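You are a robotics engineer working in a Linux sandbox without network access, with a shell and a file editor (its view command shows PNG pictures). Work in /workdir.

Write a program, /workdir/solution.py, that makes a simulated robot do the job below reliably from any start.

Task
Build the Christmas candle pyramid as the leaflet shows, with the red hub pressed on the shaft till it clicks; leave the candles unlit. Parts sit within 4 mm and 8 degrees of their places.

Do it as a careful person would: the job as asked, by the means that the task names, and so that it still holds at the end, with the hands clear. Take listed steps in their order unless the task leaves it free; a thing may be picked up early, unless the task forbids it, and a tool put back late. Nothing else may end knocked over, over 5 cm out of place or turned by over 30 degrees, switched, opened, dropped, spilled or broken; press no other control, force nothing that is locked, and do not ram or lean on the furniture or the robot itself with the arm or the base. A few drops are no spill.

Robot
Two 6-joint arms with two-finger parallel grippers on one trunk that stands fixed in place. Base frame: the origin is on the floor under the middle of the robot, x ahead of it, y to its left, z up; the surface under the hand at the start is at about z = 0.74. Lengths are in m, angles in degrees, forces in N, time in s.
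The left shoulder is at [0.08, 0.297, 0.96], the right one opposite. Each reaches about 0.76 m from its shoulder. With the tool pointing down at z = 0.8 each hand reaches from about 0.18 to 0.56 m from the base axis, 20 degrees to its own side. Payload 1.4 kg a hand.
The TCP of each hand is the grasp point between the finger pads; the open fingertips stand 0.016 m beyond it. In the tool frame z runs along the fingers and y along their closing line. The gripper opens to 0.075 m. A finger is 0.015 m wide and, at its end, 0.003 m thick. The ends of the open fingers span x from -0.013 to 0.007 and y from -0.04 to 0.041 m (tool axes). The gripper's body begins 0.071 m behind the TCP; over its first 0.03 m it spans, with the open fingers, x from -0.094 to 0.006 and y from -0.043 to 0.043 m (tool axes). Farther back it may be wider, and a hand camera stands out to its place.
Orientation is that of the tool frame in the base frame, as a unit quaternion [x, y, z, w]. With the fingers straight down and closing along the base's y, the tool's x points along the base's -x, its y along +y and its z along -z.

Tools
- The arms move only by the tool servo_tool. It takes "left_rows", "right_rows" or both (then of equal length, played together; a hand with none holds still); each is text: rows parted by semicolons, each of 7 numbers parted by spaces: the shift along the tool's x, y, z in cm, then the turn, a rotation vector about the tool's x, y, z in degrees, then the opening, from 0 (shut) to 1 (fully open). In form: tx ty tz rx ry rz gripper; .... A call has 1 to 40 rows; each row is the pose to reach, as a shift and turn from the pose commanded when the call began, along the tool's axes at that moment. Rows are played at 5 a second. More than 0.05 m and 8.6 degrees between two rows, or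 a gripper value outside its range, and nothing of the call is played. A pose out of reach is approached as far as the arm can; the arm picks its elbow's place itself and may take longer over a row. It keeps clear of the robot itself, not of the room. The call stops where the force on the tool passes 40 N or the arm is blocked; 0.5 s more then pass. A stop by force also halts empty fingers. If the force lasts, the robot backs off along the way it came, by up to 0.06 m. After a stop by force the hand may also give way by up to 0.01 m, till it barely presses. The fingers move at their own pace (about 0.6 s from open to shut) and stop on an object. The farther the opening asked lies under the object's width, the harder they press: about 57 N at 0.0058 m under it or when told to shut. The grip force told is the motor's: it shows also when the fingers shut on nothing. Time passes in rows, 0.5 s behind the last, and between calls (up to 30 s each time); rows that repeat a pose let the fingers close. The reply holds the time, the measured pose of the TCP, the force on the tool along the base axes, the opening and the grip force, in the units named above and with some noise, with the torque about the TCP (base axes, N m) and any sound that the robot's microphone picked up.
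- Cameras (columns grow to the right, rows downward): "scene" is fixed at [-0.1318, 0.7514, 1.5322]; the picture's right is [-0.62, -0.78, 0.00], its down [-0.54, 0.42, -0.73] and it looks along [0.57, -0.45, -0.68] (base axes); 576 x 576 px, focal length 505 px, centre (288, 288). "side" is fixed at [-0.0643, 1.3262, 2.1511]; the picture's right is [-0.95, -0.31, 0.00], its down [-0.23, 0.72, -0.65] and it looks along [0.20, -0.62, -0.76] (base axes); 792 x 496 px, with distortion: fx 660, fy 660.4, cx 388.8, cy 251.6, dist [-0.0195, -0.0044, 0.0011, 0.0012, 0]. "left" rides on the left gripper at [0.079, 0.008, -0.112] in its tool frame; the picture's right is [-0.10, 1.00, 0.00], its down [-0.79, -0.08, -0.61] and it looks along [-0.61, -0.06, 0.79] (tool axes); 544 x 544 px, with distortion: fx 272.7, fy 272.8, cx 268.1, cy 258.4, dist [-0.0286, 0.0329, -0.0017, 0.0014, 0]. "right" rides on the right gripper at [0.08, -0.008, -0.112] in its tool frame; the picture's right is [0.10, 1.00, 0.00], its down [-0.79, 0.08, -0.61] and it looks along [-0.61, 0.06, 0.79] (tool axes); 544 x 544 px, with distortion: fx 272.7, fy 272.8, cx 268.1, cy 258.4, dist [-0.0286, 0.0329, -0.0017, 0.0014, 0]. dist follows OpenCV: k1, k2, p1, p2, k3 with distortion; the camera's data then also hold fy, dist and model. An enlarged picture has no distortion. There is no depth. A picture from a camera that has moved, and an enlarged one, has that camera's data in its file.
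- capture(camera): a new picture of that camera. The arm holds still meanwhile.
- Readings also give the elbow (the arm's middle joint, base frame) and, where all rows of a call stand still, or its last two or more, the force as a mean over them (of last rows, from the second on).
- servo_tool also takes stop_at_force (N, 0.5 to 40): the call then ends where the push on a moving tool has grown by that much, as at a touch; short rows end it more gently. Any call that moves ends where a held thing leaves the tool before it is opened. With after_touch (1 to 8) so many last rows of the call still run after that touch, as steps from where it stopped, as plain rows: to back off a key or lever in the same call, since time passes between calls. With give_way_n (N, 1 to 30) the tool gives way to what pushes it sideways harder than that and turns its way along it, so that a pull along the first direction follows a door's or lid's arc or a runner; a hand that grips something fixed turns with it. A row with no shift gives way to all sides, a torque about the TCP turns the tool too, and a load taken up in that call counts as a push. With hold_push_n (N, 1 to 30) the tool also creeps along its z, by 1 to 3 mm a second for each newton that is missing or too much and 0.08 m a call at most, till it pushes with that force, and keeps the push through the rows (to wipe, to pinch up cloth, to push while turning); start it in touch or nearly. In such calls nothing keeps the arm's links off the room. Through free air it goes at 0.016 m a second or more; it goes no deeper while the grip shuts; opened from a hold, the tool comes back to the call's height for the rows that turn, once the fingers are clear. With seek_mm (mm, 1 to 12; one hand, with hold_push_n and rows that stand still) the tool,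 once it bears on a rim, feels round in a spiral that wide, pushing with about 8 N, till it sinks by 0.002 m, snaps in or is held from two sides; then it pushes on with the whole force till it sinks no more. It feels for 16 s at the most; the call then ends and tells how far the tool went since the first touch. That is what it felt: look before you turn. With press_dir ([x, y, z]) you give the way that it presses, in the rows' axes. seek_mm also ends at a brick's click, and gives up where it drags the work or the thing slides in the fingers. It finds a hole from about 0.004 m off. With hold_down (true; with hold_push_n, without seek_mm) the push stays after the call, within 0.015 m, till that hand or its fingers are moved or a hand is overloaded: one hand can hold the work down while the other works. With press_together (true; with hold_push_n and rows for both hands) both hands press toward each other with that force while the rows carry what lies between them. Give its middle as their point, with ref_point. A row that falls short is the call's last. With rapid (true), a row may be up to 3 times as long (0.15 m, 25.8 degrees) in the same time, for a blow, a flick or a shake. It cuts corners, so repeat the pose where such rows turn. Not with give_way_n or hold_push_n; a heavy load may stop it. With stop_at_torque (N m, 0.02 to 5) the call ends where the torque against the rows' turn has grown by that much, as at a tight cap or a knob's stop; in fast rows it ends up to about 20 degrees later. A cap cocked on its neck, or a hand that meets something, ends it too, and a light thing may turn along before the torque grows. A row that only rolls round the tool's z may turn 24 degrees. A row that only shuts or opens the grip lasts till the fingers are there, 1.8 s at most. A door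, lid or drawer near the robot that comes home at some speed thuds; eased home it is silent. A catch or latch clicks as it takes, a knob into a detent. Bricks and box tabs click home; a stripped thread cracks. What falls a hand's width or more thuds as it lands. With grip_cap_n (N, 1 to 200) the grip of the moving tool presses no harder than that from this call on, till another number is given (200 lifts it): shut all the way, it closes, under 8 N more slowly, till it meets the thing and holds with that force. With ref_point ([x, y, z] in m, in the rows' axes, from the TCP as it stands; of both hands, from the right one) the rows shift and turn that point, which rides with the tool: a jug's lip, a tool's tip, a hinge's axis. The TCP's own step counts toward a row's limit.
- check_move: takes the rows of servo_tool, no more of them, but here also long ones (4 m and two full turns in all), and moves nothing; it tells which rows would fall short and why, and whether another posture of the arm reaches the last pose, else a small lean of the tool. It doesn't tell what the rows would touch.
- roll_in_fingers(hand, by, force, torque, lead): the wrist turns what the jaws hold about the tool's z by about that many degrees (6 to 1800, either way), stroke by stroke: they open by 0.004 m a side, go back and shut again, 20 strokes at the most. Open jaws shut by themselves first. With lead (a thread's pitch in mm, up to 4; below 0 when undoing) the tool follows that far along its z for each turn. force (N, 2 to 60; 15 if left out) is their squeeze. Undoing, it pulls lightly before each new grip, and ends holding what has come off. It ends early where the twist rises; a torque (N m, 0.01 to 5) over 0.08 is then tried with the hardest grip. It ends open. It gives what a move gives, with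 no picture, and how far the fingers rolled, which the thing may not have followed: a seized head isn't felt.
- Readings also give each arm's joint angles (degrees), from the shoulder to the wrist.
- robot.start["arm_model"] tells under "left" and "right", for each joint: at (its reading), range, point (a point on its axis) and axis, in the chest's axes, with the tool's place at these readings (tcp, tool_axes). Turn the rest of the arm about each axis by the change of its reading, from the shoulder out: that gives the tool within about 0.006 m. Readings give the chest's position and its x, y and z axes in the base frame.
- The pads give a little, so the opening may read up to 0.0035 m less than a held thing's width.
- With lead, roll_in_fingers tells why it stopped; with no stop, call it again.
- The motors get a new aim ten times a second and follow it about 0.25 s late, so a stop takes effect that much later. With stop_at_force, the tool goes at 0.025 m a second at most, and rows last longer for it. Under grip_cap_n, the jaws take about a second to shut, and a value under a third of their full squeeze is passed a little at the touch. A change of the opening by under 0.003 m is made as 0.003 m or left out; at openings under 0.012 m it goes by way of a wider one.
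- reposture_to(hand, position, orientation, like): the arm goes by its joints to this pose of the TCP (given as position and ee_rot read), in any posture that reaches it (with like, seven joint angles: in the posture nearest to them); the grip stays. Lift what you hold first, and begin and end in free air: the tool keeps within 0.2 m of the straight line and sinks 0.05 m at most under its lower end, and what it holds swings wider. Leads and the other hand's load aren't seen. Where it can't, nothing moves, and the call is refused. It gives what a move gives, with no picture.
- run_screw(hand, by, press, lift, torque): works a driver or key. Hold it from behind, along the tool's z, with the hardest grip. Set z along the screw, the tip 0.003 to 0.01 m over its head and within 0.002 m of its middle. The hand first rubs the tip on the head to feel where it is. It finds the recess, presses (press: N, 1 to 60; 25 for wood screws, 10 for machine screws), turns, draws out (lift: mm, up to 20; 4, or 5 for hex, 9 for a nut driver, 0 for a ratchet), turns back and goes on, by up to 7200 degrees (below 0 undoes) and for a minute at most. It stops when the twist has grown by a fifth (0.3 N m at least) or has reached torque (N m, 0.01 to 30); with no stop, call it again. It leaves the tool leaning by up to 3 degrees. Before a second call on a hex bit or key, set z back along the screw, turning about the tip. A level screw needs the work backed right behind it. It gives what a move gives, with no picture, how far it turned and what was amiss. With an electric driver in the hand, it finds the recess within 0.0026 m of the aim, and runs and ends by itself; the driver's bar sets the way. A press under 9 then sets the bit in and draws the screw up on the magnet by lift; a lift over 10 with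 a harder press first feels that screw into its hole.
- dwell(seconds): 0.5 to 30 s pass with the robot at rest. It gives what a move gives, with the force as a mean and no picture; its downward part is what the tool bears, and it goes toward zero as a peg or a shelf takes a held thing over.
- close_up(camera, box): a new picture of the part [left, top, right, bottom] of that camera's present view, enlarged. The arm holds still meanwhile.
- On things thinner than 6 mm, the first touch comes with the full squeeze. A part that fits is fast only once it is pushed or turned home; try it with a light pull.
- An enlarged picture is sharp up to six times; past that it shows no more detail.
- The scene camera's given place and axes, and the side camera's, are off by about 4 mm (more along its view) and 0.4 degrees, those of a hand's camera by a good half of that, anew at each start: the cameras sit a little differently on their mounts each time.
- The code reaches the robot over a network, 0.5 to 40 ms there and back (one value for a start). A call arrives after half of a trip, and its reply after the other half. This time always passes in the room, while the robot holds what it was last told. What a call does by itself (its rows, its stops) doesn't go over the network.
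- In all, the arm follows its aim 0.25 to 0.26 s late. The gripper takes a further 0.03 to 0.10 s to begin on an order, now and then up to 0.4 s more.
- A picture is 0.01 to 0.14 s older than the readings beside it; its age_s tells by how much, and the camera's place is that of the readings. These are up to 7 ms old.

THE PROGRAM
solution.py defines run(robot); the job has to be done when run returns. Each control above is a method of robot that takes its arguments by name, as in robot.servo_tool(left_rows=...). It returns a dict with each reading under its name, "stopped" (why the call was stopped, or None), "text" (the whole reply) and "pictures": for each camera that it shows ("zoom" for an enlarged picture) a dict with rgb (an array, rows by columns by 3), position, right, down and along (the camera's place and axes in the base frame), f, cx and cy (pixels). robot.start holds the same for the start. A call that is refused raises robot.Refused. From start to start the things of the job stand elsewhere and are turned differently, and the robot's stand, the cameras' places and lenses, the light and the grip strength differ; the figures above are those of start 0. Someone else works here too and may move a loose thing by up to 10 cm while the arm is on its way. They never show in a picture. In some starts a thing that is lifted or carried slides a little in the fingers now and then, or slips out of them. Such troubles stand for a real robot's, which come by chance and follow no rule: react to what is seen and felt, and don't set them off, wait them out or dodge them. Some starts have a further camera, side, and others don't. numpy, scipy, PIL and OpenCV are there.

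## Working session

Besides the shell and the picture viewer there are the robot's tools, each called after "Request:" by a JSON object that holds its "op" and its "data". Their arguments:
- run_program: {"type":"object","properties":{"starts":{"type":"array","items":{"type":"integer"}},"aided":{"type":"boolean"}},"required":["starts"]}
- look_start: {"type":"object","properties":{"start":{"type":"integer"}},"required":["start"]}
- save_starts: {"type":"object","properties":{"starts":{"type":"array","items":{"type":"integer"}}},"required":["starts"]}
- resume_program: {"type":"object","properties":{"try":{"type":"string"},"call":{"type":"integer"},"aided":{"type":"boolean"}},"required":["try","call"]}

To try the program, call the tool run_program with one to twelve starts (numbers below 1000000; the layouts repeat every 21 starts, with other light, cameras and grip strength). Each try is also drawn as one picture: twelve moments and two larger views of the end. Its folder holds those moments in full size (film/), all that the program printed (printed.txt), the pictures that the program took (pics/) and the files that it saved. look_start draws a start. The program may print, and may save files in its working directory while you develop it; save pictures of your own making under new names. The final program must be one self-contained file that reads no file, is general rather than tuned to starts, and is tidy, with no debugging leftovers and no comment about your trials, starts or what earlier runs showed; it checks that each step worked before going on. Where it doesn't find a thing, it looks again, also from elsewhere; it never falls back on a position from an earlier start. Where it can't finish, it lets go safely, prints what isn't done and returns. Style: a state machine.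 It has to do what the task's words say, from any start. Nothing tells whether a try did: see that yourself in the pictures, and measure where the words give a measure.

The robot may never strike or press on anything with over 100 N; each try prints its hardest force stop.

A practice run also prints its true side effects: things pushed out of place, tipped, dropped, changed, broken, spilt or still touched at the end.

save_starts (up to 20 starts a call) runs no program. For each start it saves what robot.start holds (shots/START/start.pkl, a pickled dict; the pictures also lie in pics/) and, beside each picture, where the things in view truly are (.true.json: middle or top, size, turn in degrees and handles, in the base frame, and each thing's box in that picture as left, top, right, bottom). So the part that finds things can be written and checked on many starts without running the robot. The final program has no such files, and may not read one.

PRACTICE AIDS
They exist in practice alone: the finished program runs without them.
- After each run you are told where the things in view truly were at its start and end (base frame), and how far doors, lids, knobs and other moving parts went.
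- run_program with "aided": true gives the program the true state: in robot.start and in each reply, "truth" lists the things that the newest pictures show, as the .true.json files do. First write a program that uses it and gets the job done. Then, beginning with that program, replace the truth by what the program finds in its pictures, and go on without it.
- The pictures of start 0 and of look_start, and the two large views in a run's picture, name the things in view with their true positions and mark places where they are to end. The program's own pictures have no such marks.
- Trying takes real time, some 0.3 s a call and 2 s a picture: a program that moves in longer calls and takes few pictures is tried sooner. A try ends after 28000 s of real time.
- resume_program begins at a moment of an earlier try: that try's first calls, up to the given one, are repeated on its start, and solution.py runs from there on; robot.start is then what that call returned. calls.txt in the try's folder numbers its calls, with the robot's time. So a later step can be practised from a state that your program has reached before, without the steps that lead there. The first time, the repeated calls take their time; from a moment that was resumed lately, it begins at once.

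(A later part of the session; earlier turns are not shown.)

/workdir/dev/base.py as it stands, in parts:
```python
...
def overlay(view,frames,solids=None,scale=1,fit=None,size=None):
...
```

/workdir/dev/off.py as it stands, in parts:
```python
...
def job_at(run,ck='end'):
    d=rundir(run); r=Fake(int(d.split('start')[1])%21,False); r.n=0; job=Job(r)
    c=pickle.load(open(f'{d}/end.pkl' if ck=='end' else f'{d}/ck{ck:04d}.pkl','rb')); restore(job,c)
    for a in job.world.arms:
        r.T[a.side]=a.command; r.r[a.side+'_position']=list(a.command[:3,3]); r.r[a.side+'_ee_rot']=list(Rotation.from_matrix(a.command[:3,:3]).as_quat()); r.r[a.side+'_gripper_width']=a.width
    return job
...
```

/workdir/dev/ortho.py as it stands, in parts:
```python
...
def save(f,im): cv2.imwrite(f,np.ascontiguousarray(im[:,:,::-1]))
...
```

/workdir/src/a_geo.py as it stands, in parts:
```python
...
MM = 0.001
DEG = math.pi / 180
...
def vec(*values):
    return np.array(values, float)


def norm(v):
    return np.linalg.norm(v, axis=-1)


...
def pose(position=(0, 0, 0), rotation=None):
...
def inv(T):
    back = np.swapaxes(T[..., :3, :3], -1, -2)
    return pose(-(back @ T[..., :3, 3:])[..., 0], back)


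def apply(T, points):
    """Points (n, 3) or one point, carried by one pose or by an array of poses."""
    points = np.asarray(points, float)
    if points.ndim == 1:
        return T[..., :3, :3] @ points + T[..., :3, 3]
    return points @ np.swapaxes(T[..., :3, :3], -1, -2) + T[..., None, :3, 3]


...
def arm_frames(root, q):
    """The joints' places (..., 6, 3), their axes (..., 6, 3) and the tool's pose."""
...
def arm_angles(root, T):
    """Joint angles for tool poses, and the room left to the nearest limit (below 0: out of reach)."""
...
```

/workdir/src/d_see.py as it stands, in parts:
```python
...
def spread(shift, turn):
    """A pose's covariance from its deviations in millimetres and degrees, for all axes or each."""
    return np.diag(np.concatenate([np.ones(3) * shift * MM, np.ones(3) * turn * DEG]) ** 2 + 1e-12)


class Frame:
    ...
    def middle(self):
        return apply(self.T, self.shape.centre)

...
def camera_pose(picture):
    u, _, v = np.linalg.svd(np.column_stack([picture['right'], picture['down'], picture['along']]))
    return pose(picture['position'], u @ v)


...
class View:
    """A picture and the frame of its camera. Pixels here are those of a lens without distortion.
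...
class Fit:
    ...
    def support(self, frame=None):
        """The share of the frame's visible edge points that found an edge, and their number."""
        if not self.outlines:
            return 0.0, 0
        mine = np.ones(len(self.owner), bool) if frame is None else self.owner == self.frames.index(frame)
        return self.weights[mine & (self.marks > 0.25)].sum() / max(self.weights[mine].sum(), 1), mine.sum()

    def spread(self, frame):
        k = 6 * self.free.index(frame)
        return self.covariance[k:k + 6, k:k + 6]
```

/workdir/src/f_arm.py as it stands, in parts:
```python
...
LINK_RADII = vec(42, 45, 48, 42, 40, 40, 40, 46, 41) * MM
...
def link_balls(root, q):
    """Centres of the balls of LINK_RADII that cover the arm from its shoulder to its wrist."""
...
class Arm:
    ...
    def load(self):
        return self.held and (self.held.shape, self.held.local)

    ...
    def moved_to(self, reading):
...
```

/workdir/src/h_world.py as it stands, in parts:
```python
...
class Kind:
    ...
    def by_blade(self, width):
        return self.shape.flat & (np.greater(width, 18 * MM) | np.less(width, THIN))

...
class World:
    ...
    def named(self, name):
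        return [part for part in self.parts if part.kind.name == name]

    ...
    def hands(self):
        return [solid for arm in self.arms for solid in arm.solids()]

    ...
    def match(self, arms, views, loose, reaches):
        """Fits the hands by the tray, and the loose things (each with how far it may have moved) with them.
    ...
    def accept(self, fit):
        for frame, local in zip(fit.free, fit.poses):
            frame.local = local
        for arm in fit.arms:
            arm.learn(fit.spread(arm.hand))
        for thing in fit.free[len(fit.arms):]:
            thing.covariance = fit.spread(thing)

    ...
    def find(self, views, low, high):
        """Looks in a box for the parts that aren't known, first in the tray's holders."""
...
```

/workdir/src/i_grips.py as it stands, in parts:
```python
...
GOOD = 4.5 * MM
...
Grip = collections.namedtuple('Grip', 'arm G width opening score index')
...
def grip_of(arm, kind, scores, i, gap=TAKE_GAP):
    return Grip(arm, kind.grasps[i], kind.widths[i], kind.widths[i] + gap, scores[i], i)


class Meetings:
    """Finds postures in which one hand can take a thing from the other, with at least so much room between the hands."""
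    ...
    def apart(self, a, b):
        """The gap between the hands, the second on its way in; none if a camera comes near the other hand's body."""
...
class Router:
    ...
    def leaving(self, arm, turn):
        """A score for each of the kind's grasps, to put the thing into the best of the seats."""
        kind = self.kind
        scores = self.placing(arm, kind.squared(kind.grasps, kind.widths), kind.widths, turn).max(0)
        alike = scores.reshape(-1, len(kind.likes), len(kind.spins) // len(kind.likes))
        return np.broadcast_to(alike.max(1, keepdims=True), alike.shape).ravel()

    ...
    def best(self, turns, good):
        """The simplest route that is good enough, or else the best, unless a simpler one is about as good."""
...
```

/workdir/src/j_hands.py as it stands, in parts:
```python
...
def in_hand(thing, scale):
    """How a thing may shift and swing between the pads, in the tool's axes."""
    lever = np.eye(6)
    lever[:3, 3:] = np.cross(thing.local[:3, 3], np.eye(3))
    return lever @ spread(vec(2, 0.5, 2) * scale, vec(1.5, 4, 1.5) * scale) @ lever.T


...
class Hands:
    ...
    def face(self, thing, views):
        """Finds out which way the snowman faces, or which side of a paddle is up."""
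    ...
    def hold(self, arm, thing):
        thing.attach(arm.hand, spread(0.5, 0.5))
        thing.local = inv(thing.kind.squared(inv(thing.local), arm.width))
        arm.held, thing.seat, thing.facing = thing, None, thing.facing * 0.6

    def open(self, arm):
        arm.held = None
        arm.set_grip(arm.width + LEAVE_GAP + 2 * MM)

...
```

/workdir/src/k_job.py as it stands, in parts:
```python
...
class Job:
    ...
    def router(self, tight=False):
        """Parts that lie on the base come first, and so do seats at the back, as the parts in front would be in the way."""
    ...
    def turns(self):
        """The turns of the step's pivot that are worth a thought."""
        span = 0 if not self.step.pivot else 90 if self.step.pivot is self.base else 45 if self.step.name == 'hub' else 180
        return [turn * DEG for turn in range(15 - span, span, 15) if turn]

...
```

```bash
cd /workdir; cat src/f_arm.py
```

```text
# ---------------------------------------------------------------------------------------------
# An arm. Its readings are off by some millimetres and degrees, so a Kalman filter learns from
# the hand camera where it stands, and each joint's offset, sag and play.
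# ---------------------------------------------------------------------------------------------

FULL_OPENING = 75 * MM
KIT_GUESS = vec(0.53, 0.11, 0.749)
STAND, OFFSET, SAG, PLAY, STRAY, DRIFT = (slice(a, b) for a, b in
                                          ((0, 6), (6, 12), (12, 18), (18, 24), (24, 30), (30, 33)))
ARM_DOUBT = np.concatenate([vec(20, 20, 6) * MM, vec(0.6, 0.8, 2.5) * DEG, vec(0.5, 1.5, 1.5, 2.5, 2.5, 2.5) * DEG,
                            vec(0, 0.15, 0.2, 0.8, 1.0, 0.5) * DEG, vec(0.07, 0.02, 0.02, 0.04, 0.06, 0.06) * DEG,
                            vec(0.06, 0.05, 0.08, 0.12, 0.15, 0.15) * DEG, vec(0.6, 0.6, 0.6) * MM])
SLACK = vec(0.13, 0.1, 0.1, 0.1, 0.1, 0.1) * DEG
STIFFNESS = vec(120, 120, 120, 11, 11, 11)
FRICTION_LAG = vec(0.03, 0.03, 0.1, 0.25, 0.18, 0.18) * DEG
LINK_RADII = vec(42, 45, 48, 42, 40, 40, 40, 46, 41) * MM
LINK_MARGINS = vec(9, 9, 15, 24, 24, 22, 15, 8, 8) * MM


class Blocked(Exception):
    """A move ended before its goal."""


class Stopped(Blocked):
    """The robot has ended a move, and has given both arms new aims that it doesn't tell."""


class Short(Stopped):
    """The robot has found a pose out of its reach."""


class NoWay(Blocked):
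    """A move was not begun, as it would not have been safe."""


def link_balls(root, q):
    """Centres of the balls of LINK_RADII that cover the arm from its shoulder to its wrist."""
    points, axes, _ = arm_frames(root, q)
    shoulder, elbow, knuckle, wrist = (points[..., k, :] for k in (1, 2, 3, 4))
    fore = rz(q[..., 0]) @ ry(q[..., 1] + q[..., 2])
    return np.stack([(shoulder + elbow) / 2, (shoulder + 3 * elbow) / 4, elbow]
                    + [elbow + fore @ (FOREARM * (share, 0, 0.95)) for share in (0.2, 0.4, 0.6, 0.8)]
                    + [knuckle, wrist + axes[..., 4, :] * 0.068], -2)


class Arm:
    """news is the latest of the robot's replies. The place that it gives for the camera differs from
    that of the TCP by a warp of some millimetres; the first is nearer the truth, but rows go by the second.
    Each time that the robot finds it too near the other arm, its shyness grows."""

    def __init__(self, robot, side, news):
        self.robot, self.side, self.news, self.warp = robot, side, news, np.zeros(3)
        self.root = vec(0.06, 0.3 if side == 'left' else -0.3, 0.96)
        self.anchor = pose(self.root - KIT_GUESS)
        self.state, self.covariance = np.zeros(len(ARM_DOUBT)), np.diag(ARM_DOUBT ** 2)
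        self.state[PLAY][0] = SLACK[0]
        self.command = self.read_pose(robot.start)
        self.reading = arm_angles(self.root, self.command)[0]
        self.play, self.shyness = np.zeros(6), 0.0
        self.mount = inv(self.command) @ camera_pose(robot.start['pictures'][side])
        self.lens = robot.start['pictures'][side]
        self.hand = Frame(pose(), None, palm_shape())
        self.camera = Frame(self.mount, self.hand)
        self.stalk = Frame(pose(self.mount[:3, 3]), self.hand, camera_shape())
        self.fingers = [Frame(pose(), self.hand, finger_shape(sign)) for sign in (1, -1)]
        for frame in self.solids():
            frame.blur = 1.5 * MM
        self.grip, self.held, self.gain, self.strain, self.droop, self.clicks = 1.0, None, None, 0.0, np.zeros(3), 0
        self.take_in(robot.start)

    def solids(self):
        return [self.hand, self.stalk] + self.fingers

    def load(self):
        return self.held and (self.held.shape, self.held.local)

    def read_pose(self, reply):
        return pose(reply[self.side + '_position'], Rotation.from_quat(reply[self.side + '_ee_rot']).as_matrix())

    # ----- from readings to the world and back

    def footing(self, state=None):
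        state = self.state if state is None else state
        return shifted(nudged(self.anchor, state[STAND]), state[DRIFT])

    @property
    def stand(self):
        """The robot's base frame."""
        return self.footing() @ pose(-self.root)

    def errors(self, q, play, state):
        points, axes, T = arm_frames(np.zeros(3), q)
        weights = ((points[..., 2, :], 4, 1), (points[..., 3, :], 7, 2), (apply(T, (-0.035, 0, -0.11)), 9, 5))
        torque = sum((np.cross(at[..., None, :] - points, -EZ * weight) * axes).sum(-1) * (np.arange(6) <= last)
                     for at, weight, last in weights)
        return state[OFFSET] + state[STRAY] + state[SAG] * torque - state[PLAY] * play

    def true_pose(self, state):
        q = self.reading + self.errors(self.reading, self.play, state)
        return self.footing(state) @ arm_frames(np.zeros(3), q)[2]

    def angles(self, T):
        """The true joint angles for hand poses, and the room that is left to the joints' limits."""
        q, room = arm_angles(np.zeros(3), inv(self.footing()) @ T)
        told = q - self.state[OFFSET]
        return q, np.minimum(room, np.minimum(told - JOINT_LOW, JOINT_HIGH - told).min(-1))

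    def pose_at(self, q):
        return self.footing() @ arm_frames(np.zeros(3), q)[2]

    def balls_at(self, q):
        return apply(self.footing(), link_balls(np.zeros(3), q))

    @property
    def q(self):
        return self.angles(self.hand.T)[0]

    def moved_to(self, reading):
        step = reading - self.reading
        self.reading, self.play = reading, np.clip(self.play + step / SLACK, -1, 1)
        keep = np.ones(len(self.state))
        keep[STRAY] = np.exp(-np.abs(step) / (4 * DEG) - norm(step) / (40 * DEG))
        keep[DRIFT] = math.exp(-norm(step) / (25 * DEG))
        self.state = self.state * keep
        self.covariance = self.covariance * np.outer(keep, keep) + np.diag((1 - keep ** 2) * ARM_DOUBT ** 2)
        self.hand.local = self.true_pose(self.state)

    def take_in(self, reply):
        self.news.update(reply)
        self.moved_to(arm_angles(self.root - self.warp, self.read_pose(reply))[0])
        self.width = reply[self.side + '_gripper_width']
        self.force = self.stand[:3, :3] @ reply[self.side + '_contact_force']
        for finger, sign in zip(self.fingers, (1, -1)):
            finger.local = pose((0, sign * self.width / 2, 0))

    def doubt(self):
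        """The covariance of the hand's pose. Under strain the arm bends by more than it reads."""
        self.expected = self.true_pose(self.state)
        self.slopes = np.column_stack([gap(self.expected, self.true_pose(self.state + step)) / 1e-5
                                       for step in np.eye(len(self.state)) * 1e-5])
        self.before = self.slopes @ self.covariance @ self.slopes.T + spread(0.15, 0.03) + spread(3, 0.6) * self.strain ** 2
        return self.before

    def forget(self):
        """The tray is loose, and a knock may have shifted it."""
        self.covariance[STAND, STAND] += spread((4, 4, 0), (0, 0, 0.6))

    def learn(self, covariance):
        """Takes in a fit that began with doubt() and has left the hand with this covariance."""
        gain = self.covariance @ self.slopes.T @ np.linalg.inv(self.before)
        self.state = self.state + gain @ gap(self.expected, self.hand.local)
        self.covariance = self.covariance - gain @ (self.before - covariance) @ gain.T

    # ----- moving

    def send(self, readings):
        """Plays poses, given as the joint readings that they should bring, in calls of 40 rows."""
        poses = arm_frames(self.root - self.warp, np.array(readings))[2]
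        for first in range(0, len(poses), 40):
            part = poses[first:first + 40]
            steps = inv(self.command) @ part
            rows = np.column_stack([steps[:, :3, 3] * 100, rotvec(steps[:, :3, :3]) / DEG, np.full(len(steps), self.grip)])
            text = ';'.join(' '.join('%.4f' % value for value in row) for row in rows)
            reply = self.robot.servo_tool(**{self.side + '_rows': text})
            self.command = part[-1]
            self.take_in(reply)
            self.clicks += any(sound in str(reply.get('heard')) for sound in ('snap', 'click'))
            if reply.get('heard'): log('   SOUND', reply['heard'])  # dev
            if reply['stopped'] or 'out of reach' in reply['text']:
                self.command = self.read_pose(reply)
                self.shyness += 6 * MM * ('other arm' in reply['text'])
                raise Stopped(reply['stopped']) if reply['stopped'] else Short('the arm has fallen short')

    def settle(self):
        """Gives the arm a known aim: the pose that it reads."""
        reply = self.robot.dwell(seconds=0.5)
        position, orientation, like = (list(map(float, reply[self.side + name])) for name in ('_position', '_ee_rot', '_joint angles'))
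        with contextlib.suppress(self.robot.Refused):
            after = self.robot.reposture_to(hand=self.side, position=position, orientation=orientation, like=like)
            log('   settle', self.side, gap(self.command, self.read_pose(reply)) / vec(MM, MM, MM, DEG, DEG, DEG), gap(self.read_pose(reply), self.read_pose(after)) / vec(MM, MM, MM, DEG, DEG, DEG), after['time_s'] - reply['time_s'], after['stopped'])
            self.command = self.read_pose(reply)
            self.take_in(after)

    def aim(self):
        return arm_angles(self.root - self.warp, self.command)[0]

    def lead(self, q, force):
        """How far the joints have to be told beyond a posture for the hand to push with a force there."""
        points, axes, T = arm_frames(np.zeros(3), q)
        return (axes * np.cross(T[:3, 3] - points, self.footing()[:3, :3].T @ force)).sum(1) / STIFFNESS

    def follow(self, waypoints, speeds, force=np.zeros(3)):
        """Goes through true joint angles, each at its speed in metres a row, leading the friction.
        No joint is told beyond its limit, as the robot would then change its aim without a word."""
        readings, last, play = [self.aim()], self.q, self.play
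        for q, speed in zip(waypoints, np.broadcast_to(speeds, len(waypoints))):
            play = np.clip(play + (q - last) / SLACK, -1, 1)
            self.due = q - self.errors(q, play, self.state)
            goal = np.clip(self.due + FRICTION_LAG * play + self.lead(q, force), JOINT_LOW + 0.4 * DEG, JOINT_HIGH - 0.4 * DEG)
            start, last = readings[-1], q
            for count in range(1, 400):
                stretch = start + (goal - start) * np.linspace(0, 1, count + 1)[:, None]
                poses = arm_frames(self.root, stretch)[2]
                steps = inv(poses[:-1]) @ poses[1:]
                if max(norm(steps[:, :3, 3]).max() / speed, norm(rotvec(steps[:, :3, :3])).max() / (7.5 * DEG)) <= 1:
                    break
            readings += list(stretch[1:])
        self.send(readings[1:])

    def shortfall(self):
        """By its own readings, how far the hand has stopped from where it was last sent."""
        now, due = self.pose_at(np.array([self.reading, self.due]))
        return due[:3, 3] - now[:3, 3]

    def reach(self, poses):
        """Joint angles for poses that lie no nearer to the joints' limits than is safe, or than the present one."""
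        q, room = self.angles(np.array(poses))
        if room.min() < min(-0.03, self.angles(self.hand.T)[1] - 0.01):
            raise NoWay('out of reach')
        return q

    def line(self, T):
        """Joint angles along the straight way to a pose."""
        step = gap(self.hand.T, T)
        count = 1 + int(max(norm(step[:3]) / (20 * MM), norm(step[3:]) / (7 * DEG)))
        return self.reach([nudged(self.hand.T, step * (k + 1) / count) for k in range(count)])

    def glide(self, T, speed):
        self.follow(self.line(T), speed)

    def creep(self, poses, push=0.0):
        """Goes slowly through poses that lie close together, allowing for the droop, and pushes down."""
        self.follow(self.reach(shifted(np.array(poses), self.droop)), 4 * MM, -EZ * push)

    def hover(self, T):
        """Creeps to a pose in free air and learns how far the soft joints let the hand droop there."""
        for _ in range(3):
            self.creep(self.pose_at(self.line(T)))
            miss = self.shortfall() - self.droop
            log('      hover', miss * 1000, 'droop', self.droop * 1000, 'warp', self.warp * 1000)
            self.droop = np.clip(self.droop + 0.4 * miss, -2.5 * MM, 2.5 * MM)
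            if not 1.6 * MM < norm(miss * (1, 1, 0.6)) < 6 * MM:
                break

        self.grip = float(np.clip(opening / FULL_OPENING, 0, 1))
        self.send([self.aim()] * 2)

    # ----- pictures

    def snap(self, spot=None, radius=None):
        """A picture from the hand, or an enlarged one of what lies within radius of a spot."""
        if spot is None:
            picture = self.robot.capture(camera=self.side)['pictures'][self.side]
        else:
            whole = View(self.lens, self.camera)
            pixel, depth = whole.pixels(spot)
            half = int(np.clip(radius * whole.focal[0] / depth, whole.size[0] / 12 + 1, whole.size.min() / 2 - 1))
            left, top = (int(v) for v in np.clip(whole.distorted(pixel) - half, 0, whole.size - 2 * half))
            box = [left, top, left + 2 * half, top + 2 * half]
            picture = self.robot.close_up(camera=self.side, box=box)['pictures']['zoom']
        seen = camera_pose(picture) @ inv(self.mount)
        self.warp = (seen - self.read_pose(self.news))[:3, 3]
        self.moved_to(arm_angles(self.root, seen)[0])
        return View(picture, self.camera, self.gain)
```

```bash
cd /workdir; sed -n '/^# The arm/,$p' src/a_geo.py | head -90; grep -n "FOREARM\|UPPER\|JOINT_LOW" src/*.py | head; cat > /tmp/t.py <<'EOF'
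from base import *
root=vec(0.06,-0.3,0.96)
T=pose((0.6478,0.1058,0.9484),Rotation.from_quat([0.087,0.482,0.732,0.474]).as_matrix())
q,room=arm_angles(root,T); print(q/DEG,room)
pts,axes,_=arm_frames(root,q); print(pts)
b=link_balls(root,q); print(b)
for top in (vec(0.477,-0.058,0.888),vec(0.461,-0.042,0.887)):
    print((norm(b-top)-LINK_RADII)*1000)
EOF
cd dev; PYTHONPATH=$PYTHONPATH:/workdir/dev python3 /tmp/t.py
```

```text
src/a_geo.py:128:UPPER_ARM = 0.264
src/a_geo.py:129:FOREARM = vec(0.245, 0, 0.06)
src/a_geo.py:133:JOINT_LOW = vec(-148, -88, -88, -178, -88, -118) * DEG
src/a_geo.py:147:    elbow = shoulder + upper[..., 2] * UPPER_ARM
src/a_geo.py:148:    knuckle = elbow + fore @ FOREARM
src/a_geo.py:165:    fore = norm(FOREARM)
src/a_geo.py:166:    cosine = (ahead ** 2 + up ** 2 - UPPER_ARM ** 2 - fore ** 2) / (2 * UPPER_ARM * fore)
src/a_geo.py:168:    shoulder = np.arctan2(ahead, up) - np.arctan2(fore * np.sin(bend), UPPER_ARM + fore * np.cos(bend))
src/a_geo.py:169:    elbow = bend - math.atan2(FOREARM[0], FOREARM[2])
src/a_geo.py:172:    room = np.minimum(q - JOINT_LOW, JOINT_HIGH - q).min(-1)
[  27.53   97.58  -63.16 -157.27   16.41  -77.65] -0.008110692013991727
[[ 0.06 -0.3   0.96]
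 [ 0.08 -0.29  0.96]
 [ 0.31 -0.17  0.93]
 [ 0.52 -0.06  0.84]
 [ 0.57 -0.03  0.88]
 [ 0.57 -0.03  0.88]]
[[ 0.19 -0.23  0.94]
 [ 0.25 -0.2   0.93]
 [ 0.31 -0.17  0.93]
 [ 0.37 -0.14  0.94]
 [ 0.41 -0.12  0.92]
 [ 0.45 -0.1   0.89]
 [ 0.48 -0.08  0.86]
 [ 0.52 -0.06  0.84]
 [ 0.54 -0.05  0.93]]
[293.98 225.19 156.55  98.99  54.12  11.37  -5.05  20.81  38.45]
[289.59 221.36 153.63  98.43  55.88  18.88  10.44  33.42  52.24]
```

```bash
cd /workdir; ls runs/045_start192 runs/045_start192/film runs/045_start192/pics | head -40; grep -l "leant\|forearm\|blocked" runs/*/dev.txt | head -30; grep -h "!! trouble" runs/03[5-9]*/dev.txt runs/04*/dev.txt | sed 's/[0-9]\+/N/g' | cut -c1-150 | sort | uniq -c | sort -rn
```

```text
runs/045_start192:
calls.txt
film
film.png
printed.txt
solution.py

runs/045_start192/film:
00_0s.png
01_11s.png
02_22s.png
03_38s.png
04_51s.png
05_65s.png
06_106s.png
07_120s.png
08_135s.png
09_158s.png
10_182s.png
11_200s.png
runs/016_start6/dev.txt
runs/033_start1/dev.txt
     24 !! trouble Lost('the paddle is not where it was') 
     20 !! trouble NoRoute('no grip brings the candle to its place') 
     17 !! trouble Blocked('the fingers do not get round the paddle') 
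     16 !! trouble NoWay('no grip brings the paddle to its place') 
     12 !! trouble Lost('the cross is not where it was') 
     12 !! trouble Blocked('it does not go in') 
      9 !! trouble Stopped('stopped in row N (right hand): the held thing left the tool') 
      9 !! trouble NoWay('not in sight: turntable') 
      8 !! trouble Stopped('stopped in row N (left hand): the force on the tool passed its limit at N N (the readings are from after the stop); the commanded 
      8 !! trouble NoWay('out of reach') 
      8 !! trouble NoRoute('no grip brings the cross to its place') 
      7 !! trouble NoWay('not in sight: cross') 
      6 !! trouble NoWay('not in sight: snowman') 
      6 !! trouble Lost('the tree is not where it was') 
      5 !! trouble Lost('the hub is not where it was') 
      5 !! trouble Blocked('the fingers do not get round the pillar') 
      4 !! trouble NoWay('no free way') 
      4 !! trouble NoWay('no free place for the hand') 
      4 !! trouble NoRoute('no grip brings the paddle to its place') 
      3 !! trouble Stopped('stopped in row N (right hand): the held thing left the tool; the commanded pose is now the measured one') 
      3 !! trouble Stopped('stopped in row N (left hand): the held thing left the tool; the commanded pose is now the measured one') 
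      3 !! trouble Lost('the turntable is not where it was') 
      3 !! trouble Lost('the pillar is not where it was') 
      3 !! trouble Blocked('the fingers do not get round the tree') 
      2 !! trouble Stopped('stopped in row N (left hand): the held thing left the tool') 
      2 !! trouble Short('the arm has fallen short') 
      2 !! trouble NoWay('not in sight: pillar, cross, turntable') 
      2 !! trouble Blocked('the tray is not in sight') 
      1 !! trouble NoWay('no grip brings the snowman to its place') 
      1 !! trouble NoRoute('no grip brings the pillar to its place') 
      1 !! trouble Lost('the base is not where it was') ls: cannot access 'runs/045_start192/pics': No such file or directory
```

```bash
cd /workdir; sed -n '945,1125p' runs/043_start199/calls.txt | awk '{printf "%s:%d:%s ", $1,$2,substr($4,1,3)}' | sed 's/[0-9]*:[0-9]*:cap //g; s/[0-9]*:[0-9]*:clo /. /g'; python3 - <<'EOF'
import cv2,glob,numpy as np
d='/workdir/runs/043_start199/pics/'
fs=sorted(((int(f.split('/')[-1].split('_')[0]),f) for f in glob.glob(d+'*.png')))
sel=[x for x in fs if 1000<=x[0]<=1018 or 1072<=x[0]<=1096]
ims=[]
for n,f in sel:
    im=cv2.resize(cv2.imread(f),(280,280),interpolation=cv2.INTER_AREA); cv2.putText(im,f.split('/')[-1][:-4],(4,16),0,.5,(0,255,255),1); ims.append(im)
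ims+=[ims[0]*0]*(-len(ims)%6)
cv2.imwrite('/workdir/tmp/a.png',np.vstack([np.hstack(ims[k:k+6]) for k in range(0,len(ims),6)]))
EOF
```

```text
. . 948:1024:ser 949:1027:ser . 952:1029:ser 953:1030:ser . 956:1031:ser . 959:1032:ser 960:1034:ser . 963:1061:dwe 964:1068:ser . . 969:1095:dwe 970:1095:ser . . 975:1106:ser 976:1106:ser 977:1109:ser 978:1111:ser 979:1112:ser 980:1114:ser 981:1115:dwe 982:1115:rep 983:1120:ser . 986:1123:ser . 989:1125:ser . 992:1128:ser . 995:1130:ser . 998:1133:ser . 1001:1139:ser . 1004:1143:ser 1005:1144:dwe 1006:1145:rep 1007:1148:ser . 1010:1154:ser . 1013:1158:ser . 1016:1160:ser . 1019:1163:ser . 1022:1178:ser 1023:1181:ser . 1026:1183:ser 1027:1184:ser . 1030:1185:ser 1031:1187:ser . 1034:1210:dwe 1035:1219:ser 1036:1221:ser . . 1041:1244:dwe 1042:1245:ser . . 1047:1255:ser 1048:1256:ser 1049:1257:ser 1050:1259:ser 1051:1260:ser 1052:1262:ser 1053:1263:dwe 1054:1263:rep 1055:1269:ser . 1058:1271:ser . 1061:1274:ser . 1064:1277:ser . 1067:1279:ser . 1070:1282:ser . 1073:1286:ser . 1076:1290:ser 1077:1291:dwe 1078:1291:rep 1079:1295:ser . 1082:1298:ser . 1085:1299:ser . 1088:1304:ser . 1091:1307:ser . 1094:1311:ser 1095:1316:ser . 1098:1333:ser . 1101:1334:ser 1102:1335:ser . 1105:1336:ser 1106:1338:ser . 1109:1362:dwe 1110:1371:ser . . 1115:1394:dwe 1116:1395:ser . . 1121:1405:ser 1122:1407:ser 1123:1409:ser 1124:1410:ser 1125:1411:ser 
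```

View /workdir/tmp/a.png

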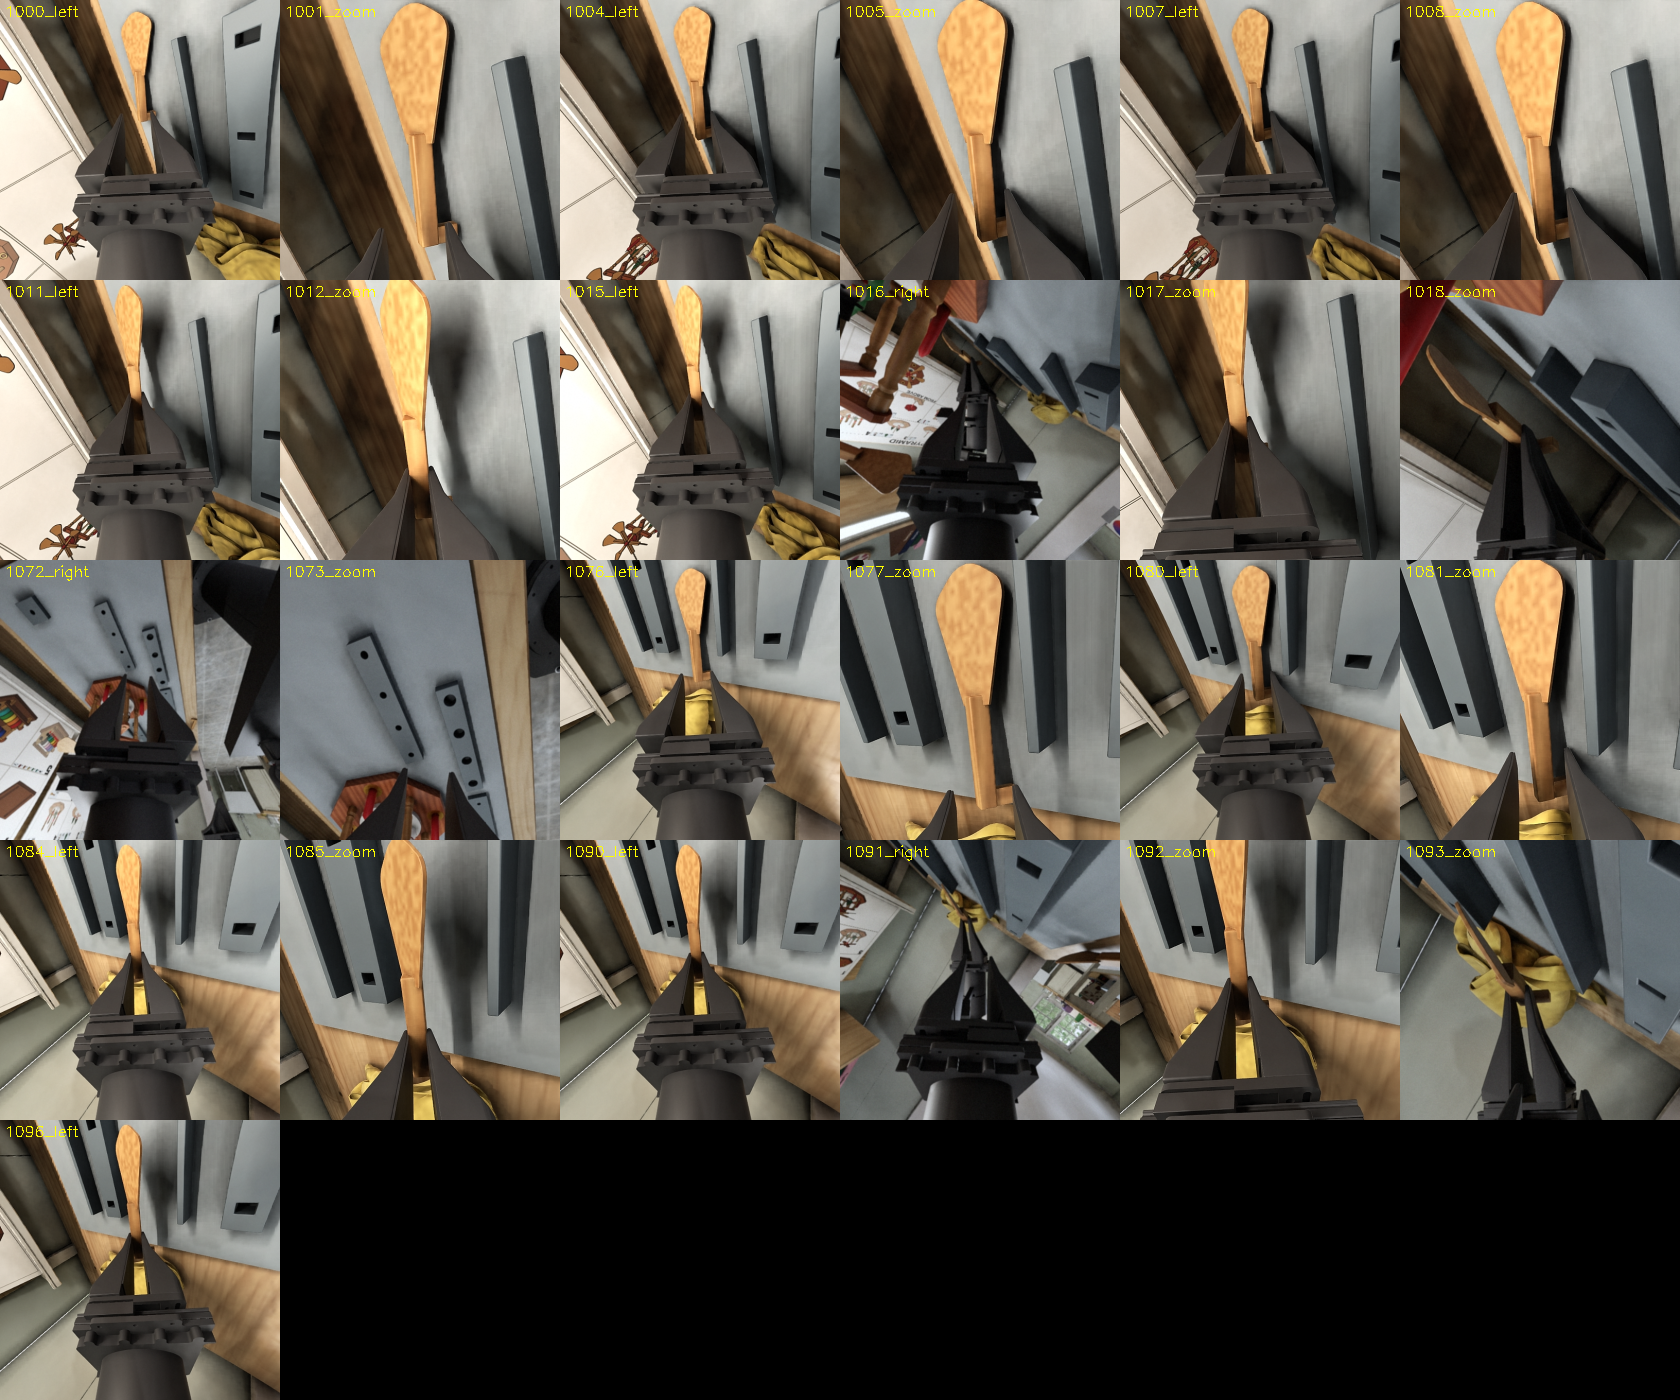

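```bash
cd /workdir; sed -n '/^def make_kinds/,/^class Thing/p' src/h_world.py; sed -n '/    def by_blade/,/^def rim_grasps/p' src/h_world.py; sed -n '/^def paddle_shape/,/^def /p' src/c_parts.py; grep -n "route paddle\|width\|twin" runs/044_start199/dev.txt | tail -42 | cut -c1-170; ls runs/044_start199/*.pkl | tail -9
```

```text
def make_kinds():
    def along(*holds):
        return [((0, 0, z), width, depth, 0, cost) for z, width, depth, cost in holds]

    stem = [((x, 0, STEM_HEIGHT / MM), 10.3 + 2.2 * abs(askew), depth, roll + 15 * askew, cost + 1.5 * abs(askew))
            for x, depth, cost in ((22, 7, 0), (36, 7, 1), (8, 11, 3), (20, 11, 1), (33, 11, 2), (46, 11, 2.5))
            for roll in (0, 90) for askew in (0, 1, -1)]
    edges = [((97, 0, STEM_HEIGHT / MM), 43.4, 11, 30.5 + askew, 6 + abs(askew) / 10) for askew in (0, 10, -10)]
    faces = [(rx(30.5 * DEG) @ (94, y, 0) + EZ * STEM_HEIGHT / MM, 2.5, 7, 120.5, 5) for y in (14, -14)]
    return {kind.name: kind for kind in (
        Kind('base', base_shape(), 1, [0], 90, []),
        Kind('candle', candle_shape(), 4, [0, 0, 90], 10, along((56, 14, 6, 0), (38, 14, 8, 0.5), (22, 14, 6, 1), (30, 14, 10.5, 3))),
        Kind('pillar', pillar_shape(), 4, [0, 0, 90], 10, along((119, 16, 5, 0), (68, 15, 6, 0), (17, 16, 5, 1), (68, 15, 10.5, 3.5))),
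        Kind('tree', tree_shape(), 2, [0, 103], 10, along((34, 24, 9, 0.5), (20, 30, 7, 0), (47, 18, 10, 2.5))),
        Kind('hub', hub_shape(), 1, [0, 0, 90, 140], 60, along((31, 16, 6, 0), (32, 16, 9, 0.5), (11, 57.8, 7, 3))),
        Kind('cross', cross_shape(), 1, [0, 12, 170], 90, along((18, 27.4, 9, 0), (20, 27.4, 9, 0.5), (21, 27.4, 10, 1))),
        Kind('turntable', turntable_shape(), 1, [0, 0, 12, 109], 10,
             along((140, 8, 3, 0), (100, 8, 3, 0), (65, 8, 3, 0), (170, 5, 6, 3))),
        Kind('snowman', snowman_shape(), 1, [0, 94], 360, along((44, 22, 7, 0), (19, 28, 7, 1))),
        Kind('paddle', paddle_shape(), 6, np.arange(5, 360, 15), 360, stem + edges + faces))}


class Thing(Frame):
    def by_blade(self, width):
        return self.shape.flat & (np.greater(width, 18 * MM) | np.less(width, THIN))

    def goes_in(self, width):
        """A paddle that is held by its blade can't be pushed in, and the cross, held by an arm, would jam."""
        return ~self.by_blade(width) & ((self.name != 'cross') | np.greater(width, 23.5 * MM))

    def squared(self, G, width):
        """What becomes of grasps once the pads have turned a paddle's stem square to them."""
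        askew = wrap(np.arctan2(G[..., 2, 1], G[..., 1, 1]), math.pi / 2) * (self.shape.flat & ~self.by_blade(width))
        return turned(G, rx(-askew), EZ * STEM_HEIGHT)

    def prepare(self, arm):
        """Lists the poses of the hand, in the part's frame, in which only the pads meet the part."""
        grasps = list(rim_grasps() if self.name == 'base' else arm_grasps() if self.name == 'cross' else ())
        for (spot, width, depth, roll, cost), tilt in itertools.product(self.holds, TILTS):
            for flip in (0, math.pi) if self.shape.flat else (0,):
                axes = rx(roll * DEG) @ tool_axes(0, tilt, flip)
                G = self.spins @ pose(vec(*spot) * MM - axes @ vec(1.5 if depth > 10 else 0.2 * depth - 4.3, 0, depth) * MM, axes)
                points = apply(inv(G[:9:2]), self.shape.skin)
                if min(hand_distance(arm, points, (width + extra) * MM).min() for extra in (4, 12)) > 0.5 * MM:
                    glare = 2 * self.shape.mirrors(apply(G[0], arm.camera.local[:3, 3]))
                    grasps.append((G, np.full(len(G), width * MM), np.full(len(G), (cost + glare) * MM)))
        self.grasps, self.widths, self.costs = (np.concatenate(column) for column in zip(*grasps))
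        self.square = np.abs(self.grasps[:, 1, 1] * self.grasps[:, 2, 1]) * self.shape.flat < 0.01


def rim_grasps():
def paddle_shape():
    """Origin at the middle of the tenon's end; x along the stem, z up."""
    along = pose((0, 0, 0), vec((0, 0, 1), (1, 0, 0), (0, 1, 0)))
    s = Shape().prism(rectangle(-5, 5, 13, 23.7, 0.7), -5.1, 56.7, PINE, along, sharp=False)
    s.box(-5.1, 5.1, -3.1, 3.1, 0, 13, PINE, sharp=False)
    half = vec((52.3, 9), (96, 21.8), (99.5, 21.4), (102.4, 19.4), (106.8, 12.8), (110.7, 4.7))
    s.prism(np.vstack([half * (1, -1), half[::-1]]), -1, 1, PINE, pose((0, 0, 18.3), rx(30.5 * DEG)), sharp=False)
    return s.done()


def finger_shape(side):
1023:   twin [7.63 5.32]
1028:   route paddle 6.0 [('left', 42, array([33.,  0., 25.]))] turn 0 1.7s
1036:   width 8.6 10.3
1040:   twin [3.55 1.55]
1042:   route paddle 7.5 [] turn 0 0.0s
1051:   twin [6.25 3.54]
1079:   twin [4.51 3.71]
1084:   route paddle 4.5 [('left', 42, array([35.,  0., 19.]))] turn -45 16.7s
1098:   width 56.9 57.8
1110:   route paddle 6.1 [('left', 42, array([33.,  0., 25.]))] turn 0 1.4s
1120:   width 9.0 10.3
1124:   twin [4.33 1.43]
1126:   route paddle 7.7 [] turn 0 0.0s
1135:   twin [4.38 1.16]
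1182:   twin [5.66 4.34]
1187:   route paddle 3.8 [('left', 75, array([15., -4., 19.])), ('right', 60, array([35.,  0., 25.]))] turn 0 10.8s
1195:   width 10.1 12.5
1199:   twin [6.28 6.29]
1201:   route paddle 5.9 [('left', 92, array([15., -8., 18.])), ('right', 60, array([35.,  0., 25.]))] turn 0 11.3s
1205:   twin [6.14 5.78]
1212:   width 9.0 10.3
1215:   twin [5.26 3.72]
1217:   route paddle 10.8 [] turn 0 0.0s
1226:   twin [4.27 3.22]
1252:   twin [6.34 3.92]
1257:   route paddle 9.4 [('left', 90, array([41., -5., 18.])), ('right', 54, array([ 1.,  0., 18.])), ('left', 30, array([36.,  0., 19.]))] turn 45 9.3s
1274:   width 8.6 10.3
1287:   route paddle 9.4 [('left', 90, array([41., -5., 18.])), ('right', 54, array([ 1.,  0., 18.])), ('left', 30, array([36.,  0., 19.]))] turn 0 6.6s
1295:   width 10.1 10.3
1299:   twin [5.87 5.87]
1301:   route paddle 9.9 [('left', 90, array([42., -5., 18.])), ('right', 54, array([ 1.,  0., 18.])), ('left', 30, array([36.,  0., 19.]))] turn 0 3.2s
1305:   twin [4.76 4.46]
1312:   width 9.0 10.3
1315:   twin [5.65 5.44]
1317:   route paddle 11.7 [('right', 54, array([ 2., -0., 17.])), ('left', 30, array([36.,  0., 19.]))] turn 0 0.3s
1321:   twin [6.24 5.33]
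1328:   width 9.0 10.3
1331:   twin [1.38 0.01]
1333:   route paddle 12.7 [] turn 0 0.0s
1342:   twin [5.82 2.42]
1369:   twin [7.9  5.29]
1388:   width 9.0 10.3
runs/044_start199/ck0880.pkl
runs/044_start199/ck0932.pkl
runs/044_start199/ck0985.pkl
runs/044_start199/ck1001.pkl
runs/044_start199/ck1072.pkl
runs/044_start199/ck1086.pkl
runs/044_start199/ck1128.pkl
runs/044_start199/end.pkl
runs/044_start199/log.pkl
```

```bash
cd /workdir; cat > dev/t23.py <<'EOF'
# the hold of 043_start199's fifth paddle, measured from its pictures
from off import *
import json
job=job_at('044_start199',932); w=job.world; L,R=w.arms
def P(n):
    f=glob.glob(f'/workdir/runs/043_start199/pics/{n}_*.png')[0]; d=json.load(open(f[:-3]+'json')); d['rgb']=cv2.imread(f)[:,:,::-1].copy(); return d
def views(arm,*ns):
    ps=[P(n) for n in ns]; arm.moved_to(arm_angles(arm.root,camera_pose(ps[0])@inv(arm.mount))[0]); return [View(p,arm.camera,arm.gain) for p in ps]
def width(arm,x):
    arm.width=x
    for f,s in zip(arm.fingers,(1,-1)): f.local=pose((0,s*x/2,0))
pads=w.named('paddle'); print([(p.T[:3,3]*1000).round() for p in pads],[bool(p.seat) for p in pads])
th=max((p for p in pads if not p.seat),key=lambda p:p.middle[0])
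if __name__=='__main__':
    width(L,.0285)
    for ns in ((1000,1001),(1007,1008)):
        v=views(L,*ns); f=w.match([L],v,{th:spread(4,4)},(14,9,5,2.5,1.2)); w.accept(f); print(f.support(w.tray),f.support(th))
    G=inv(th.T)@L.hand.T; print('roll of closing line',np.arctan2(G[2,1],G[1,1])/DEG,'pad',apply(G,(-.003,0,.006))*1000, 'paddle z',th.T[:3,2])
    width(L,.0101); job.hands.hold(L,th); G=inv(th.local); print('squared',np.arctan2(G[2,1],G[1,1])/DEG,apply(G,(-.003,0,.006))*1000)
    v=views(L,1011,1012); f=w.match([L],v,{th:in_hand(th,1)+spread(.5,.5)},(7,4,2,1.2)); w.accept(f); print(f.support(th)); job.hands.face(th,v)
    G=inv(th.local); print('measured',np.arctan2(G[2,1],G[1,1])/DEG,apply(G,(-.003,0,.006))*1000,G[:3,:3])
    pickle.dump(th.local,open('/workdir/tmp/hold199.pkl','wb'))
    save('/workdir/tmp/a.png',np.hstack([overlay(x,[th],size=544) for x in v]))
    job.step=job.steps[-1]
    for tight in (False,True):
        t=time.time(); r=job.router(tight).best(job.turns(),GOOD); print(r.score,[(g.arm.side,apply(g.G,(-.003,0,.006))*1000) for g in r.grips],r.turn/DEG,time.time()-t)
EOF
cd dev; export OMP_NUM_THREADS=1 OPENBLAS_NUM_THREADS=1; python3 t23.py
```

```text
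[array([ 20.,  -6., 179.]), array([ -7., -24., 179.]), array([ 11., -24., 179.]), array([ 96., 228.,   3.]), array([ -8.,   8., 179.]), array([-233.,  210.,   -3.])] [True, True, True, False, True, False]
(np.float64(0.898287493513233), np.int64(541)) (np.float64(0.9437115215479331), np.int64(294))
(np.float64(0.8048484848484848), np.int64(468)) (np.float64(0.9215044971381848), np.int64(317))
roll of closing line -107.20844119292308 pad [16.77 -5.46 20.19] paddle z [ 0.56 -0.22  0.8 ]
squared -90.0 [16.77 -5.78 18.49]
(np.float64(0.9552549427679501), np.int64(244))
   twin [6.07 5.68]
measured -89.61300485017036 [17.98 -5.62 18.31] [[ 1.   -0.    0.05]
 [-0.05  0.01  1.  ]
 [-0.   -1.    0.01]]
0 [] 0.0 10.392547130584717
0 [] 0.0 10.815606594085693
```

```bash
cd /workdir; cat > dev/t24.py <<'EOF'
from t23 import *
width(L,.0101); job.hands.hold(L,th); th.local=pickle.load(open('/workdir/tmp/hold199.pkl','rb')); job.step=job.steps[-1]
k=th.kind; print(len(k.grasps),k.square.sum(),(k.widths>.018).sum(),(k.widths<.005).sum())
ro=job.router(True); turns=[0.0]+job.turns()
M=Meetings(w,th,3.5*MM); a=Grip(L,inv(th.local),L.width,None,.013,None)
endsR=np.array([ro.leaving(R,t) for t in turns]).max(0); endsL=np.array([ro.leaving(L,t) for t in turns]).max(0)
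rows=[]
for i in range(len(k.grasps)):
    b=grip_of(R,k,endsR,i); ap=M.apart(a,b)
    if ap>2.5*MM and (k.square[i] or k.by_blade(k.widths[i])):
        rows.append((i,ap*1000,M.find(a,b)[0]*1000,endsR[i]*1000))
rows=np.array(rows); print(len(rows),(rows[:,2]>0).sum())
for i,ap,m,e in rows:
    i=int(i); G=k.grasps[i]
    if m>0 or e>0: print(i,'w %.0f'%(k.widths[i]*1000),'pad',apply(G,(-.003,0,.006)).round(3)*1000,'z',G[:3,2],'apart %.1f meet %.1f end %.1f'%(ap,m,e))
EOF
cd dev; export OMP_NUM_THREADS=1 OPENBLAS_NUM_THREADS=1; python3 t24.py > /tmp/o; head -3 /tmp/o; grep -c "w 10" /tmp/o; grep "w 10" /tmp/o | cut -c1-120 | head -40; grep -c "w 43" /tmp/o; grep -c "w 2 " /tmp/o; grep "w 2 " /tmp/o | awk 'NR%6==0' | cut -c1-120
```

```text
[array([ 20.,  -6., 179.]), array([ -7., -24., 179.]), array([ 11., -24., 179.]), array([ 96., 228.,   3.]), array([ -8.,   8., 179.]), array([-233.,  210.,   -3.])] [True, True, True, False, True, False]
1504 411 147 91
155 96
2
1186 w 10 pad [46.  7. 18.] z [ 0.71 -0.71  0.  ] apart 6.8 meet 8.8 end 0.0
1188 w 10 pad [47.  7. 18.] z [ 0.5  -0.87  0.  ] apart 10.1 meet 12.1 end 0.0
51
43
1419 w 2 pad [95. 13. 26.] z [-0.87 -0.43 -0.25] apart 17.0 meet 13.0 end 0.0
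1425 w 2 pad [95. 12. 25.] z [-0.97  0.22  0.13] apart 17.0 meet 13.0 end 0.0
1452 w 2 pad [93. 13. 26.] z [ 0.5  -0.75 -0.44] apart 17.0 meet 13.0 end 0.0
1458 w 2 pad [ 94. -11.  12.] z [-0.26 -0.83 -0.49] apart 17.0 meet 13.0 end 0.0
1464 w 2 pad [ 95. -12.  11.] z [-0.87 -0.43 -0.25] apart 17.0 meet 13.0 end 0.0
1470 w 2 pad [ 95. -12.  11.] z [-0.97  0.22  0.13] apart 17.0 meet 13.0 end 0.0
1502 w 2 pad [ 94. -11.  12.] z [ 0.   -0.86 -0.51] apart 17.0 meet 13.0 end 0.0
```

```bash
cd /workdir; grep -H -A14 "width [0-9.]* \(43.4\|2.5\)$" runs/03[5-9]*/dev.txt runs/04*/dev.txt | grep "width\|trouble\|route\|twin" | cut -c6-170 | head -60; grep -n "square" src/*.py | cut -c1-160
```

```text
036_start90/dev.txt:   width 41.5 43.4
036_start90/dev.txt-   twin [6.96 6.48]
036_start90/dev.txt-   route paddle 7.6 [('left', 33, array([101.,  -3.,  23.])), ('right', 90, array([36.,  1., 18.]))] turn 0 0.7s
036_start90/dev.txt-   twin [6.38 5.69]
036_start92/dev.txt:   width 41.0 43.4
036_start92/dev.txt-   twin [3.51 0.87]
036_start92/dev.txt-   route paddle 9.0 [('left', 49, array([96., -3., 22.])), ('right', 60, array([ 1.,  0., 17.])), ('left', 30, array([36.,  0., 19.]))] turn 75 8
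036_start92/dev.txt-   twin [3.17 1.03]
038_start97/dev.txt:   width 0.9 2.5
038_start97/dev.txt-   twin [3.13 3.49]
038_start97/dev.txt-   route paddle 9.1 [('left', 119, array([ 93., -14.,  10.])), ('right', 60, array([35.,  0., 25.]))] turn 0 0.3s
038_start97/dev.txt-   twin [3.26 2.97]
039_start113/dev.txt:   width 41.0 43.4
039_start113/dev.txt-   twin [4.09 2.17]
039_start113/dev.txt-   route paddle 10.0 [('left', 49, array([95., -4., 23.])), ('right', 75, array([ 4.,  0., 24.])), ('left', 30, array([36.,  0., 19.]))] turn 0 
039_start113/dev.txt-   twin [3.71 1.12]
039_start117/dev.txt:   width 1.1 2.5
039_start117/dev.txt-   twin [2.41 2.53]
039_start117/dev.txt-   route paddle 11.0 [('left', 120, array([ 95., -13.,  11.])), ('right', 45, array([33.,  0., 25.]))] turn 0 0.6s
039_start117/dev.txt-   twin [1.89 1.82]
039_start118/dev.txt:   width 1.0 2.5
039_start118/dev.txt-   twin [3.46 3.3 ]
039_start118/dev.txt-   route paddle 9.2 [('left', 119, array([ 93., -12.,  11.])), ('right', 60, array([35.,  0., 25.]))] turn 0 0.4s
039_start118/dev.txt-   twin [2.81 2.87]
040_start127/dev.txt:   width 1.0 2.5
040_start127/dev.txt-   twin [6.76 3.33]
040_start127/dev.txt-   route paddle 11.6 [('left', 120, array([ 95., -12.,  11.])), ('right', 30, array([36.,  0., 19.]))] turn 0 0.6s
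040_start127/dev.txt-   twin [6.13 2.81]
040_start132/dev.txt:   width 41.7 43.4
040_start132/dev.txt-   twin [7.13 6.1 ]
040_start132/dev.txt-   route paddle 8.0 [('left', 34, array([100.,  -3.,  24.])), ('right', 90, array([36.,  1., 18.]))] turn 0 0.4s
040_start132/dev.txt-   twin [6.49 6.03]
041_start155/dev.txt:   width 41.2 43.4
041_start155/dev.txt-   twin [4.03 1.67]
041_start155/dev.txt-   route paddle 10.0 [('left', 50, array([96., -3., 22.])), ('right', 60, array([ 1.,  0., 17.])), ('left', 30, array([36.,  0., 19.]))] turn 0 
041_start155/dev.txt-   twin [3.56 1.32]
041_start159/dev.txt:   width 1.1 2.5
041_start159/dev.txt-   twin [2.49 2.88]
041_start159/dev.txt-   route paddle 11.0 [('left', 120, array([ 94., -13.,  11.])), ('right', 45, array([33.,  0., 25.]))] turn 0 0.5s
041_start159/dev.txt-   twin [2.41 2.73]
041_start160/dev.txt:   width 1.0 2.5
041_start160/dev.txt-   twin [2.73 2.93]
041_start160/dev.txt-   route paddle 10.0 [('left', 119, array([ 95., -13.,  11.])), ('right', 45, array([33.,  0., 25.]))] turn 0 0.3s
041_start160/dev.txt-   twin [2.82 3.07]
src/g_plan.py:91:            squares = (balls ** 2).sum(-1)[..., None] - 2 * balls @ self.coarse.T + (self.coarse ** 2).sum(1)
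src/g_plan.py:92:            gaps.append((np.sqrt(np.maximum(squares.min(2), 0)) - LINK_RADII).min(1) - 10 * MM)
src/h_world.py:44:    def squared(self, G, width):
src/h_world.py:45:        """What becomes of grasps once the pads have turned a paddle's stem square to them."""
src/h_world.py:61:        self.square = np.abs(self.grasps[:, 1, 1] * self.grasps[:, 2, 1]) * self.shape.flat < 0.01
src/i_grips.py:89:        a = a._replace(G=self.thing.kind.squared(a.G, a.width))
src/i_grips.py:128:        return scores * thing.promise() * (kind.square | (thing.T[2, 2] < 0.97) | (thing.T[2, 3] < 4 * MM))
src/i_grips.py:162:        scores = self.placing(arm, kind.squared(kind.grasps, kind.widths), kind.widths, turn).max(0)
src/i_grips.py:203:            takers = self.sample(last, ends.max(0) * kind.square * thing.promise(), (300 if passes == 1 else 30) if holder else 16)
src/i_grips.py:204:            middles = self.sample(world.other(first), 13 * MM * kind.square * thing.promise(), 150)
src/i_grips.py:243:        scores = rate(world.space(arm, [handle], alone=True), T, kind.widths + TAKE_GAP, 0) * kind.square
src/j_hands.py:159:        thing.local = inv(thing.kind.squared(inv(thing.local), arm.width))
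```

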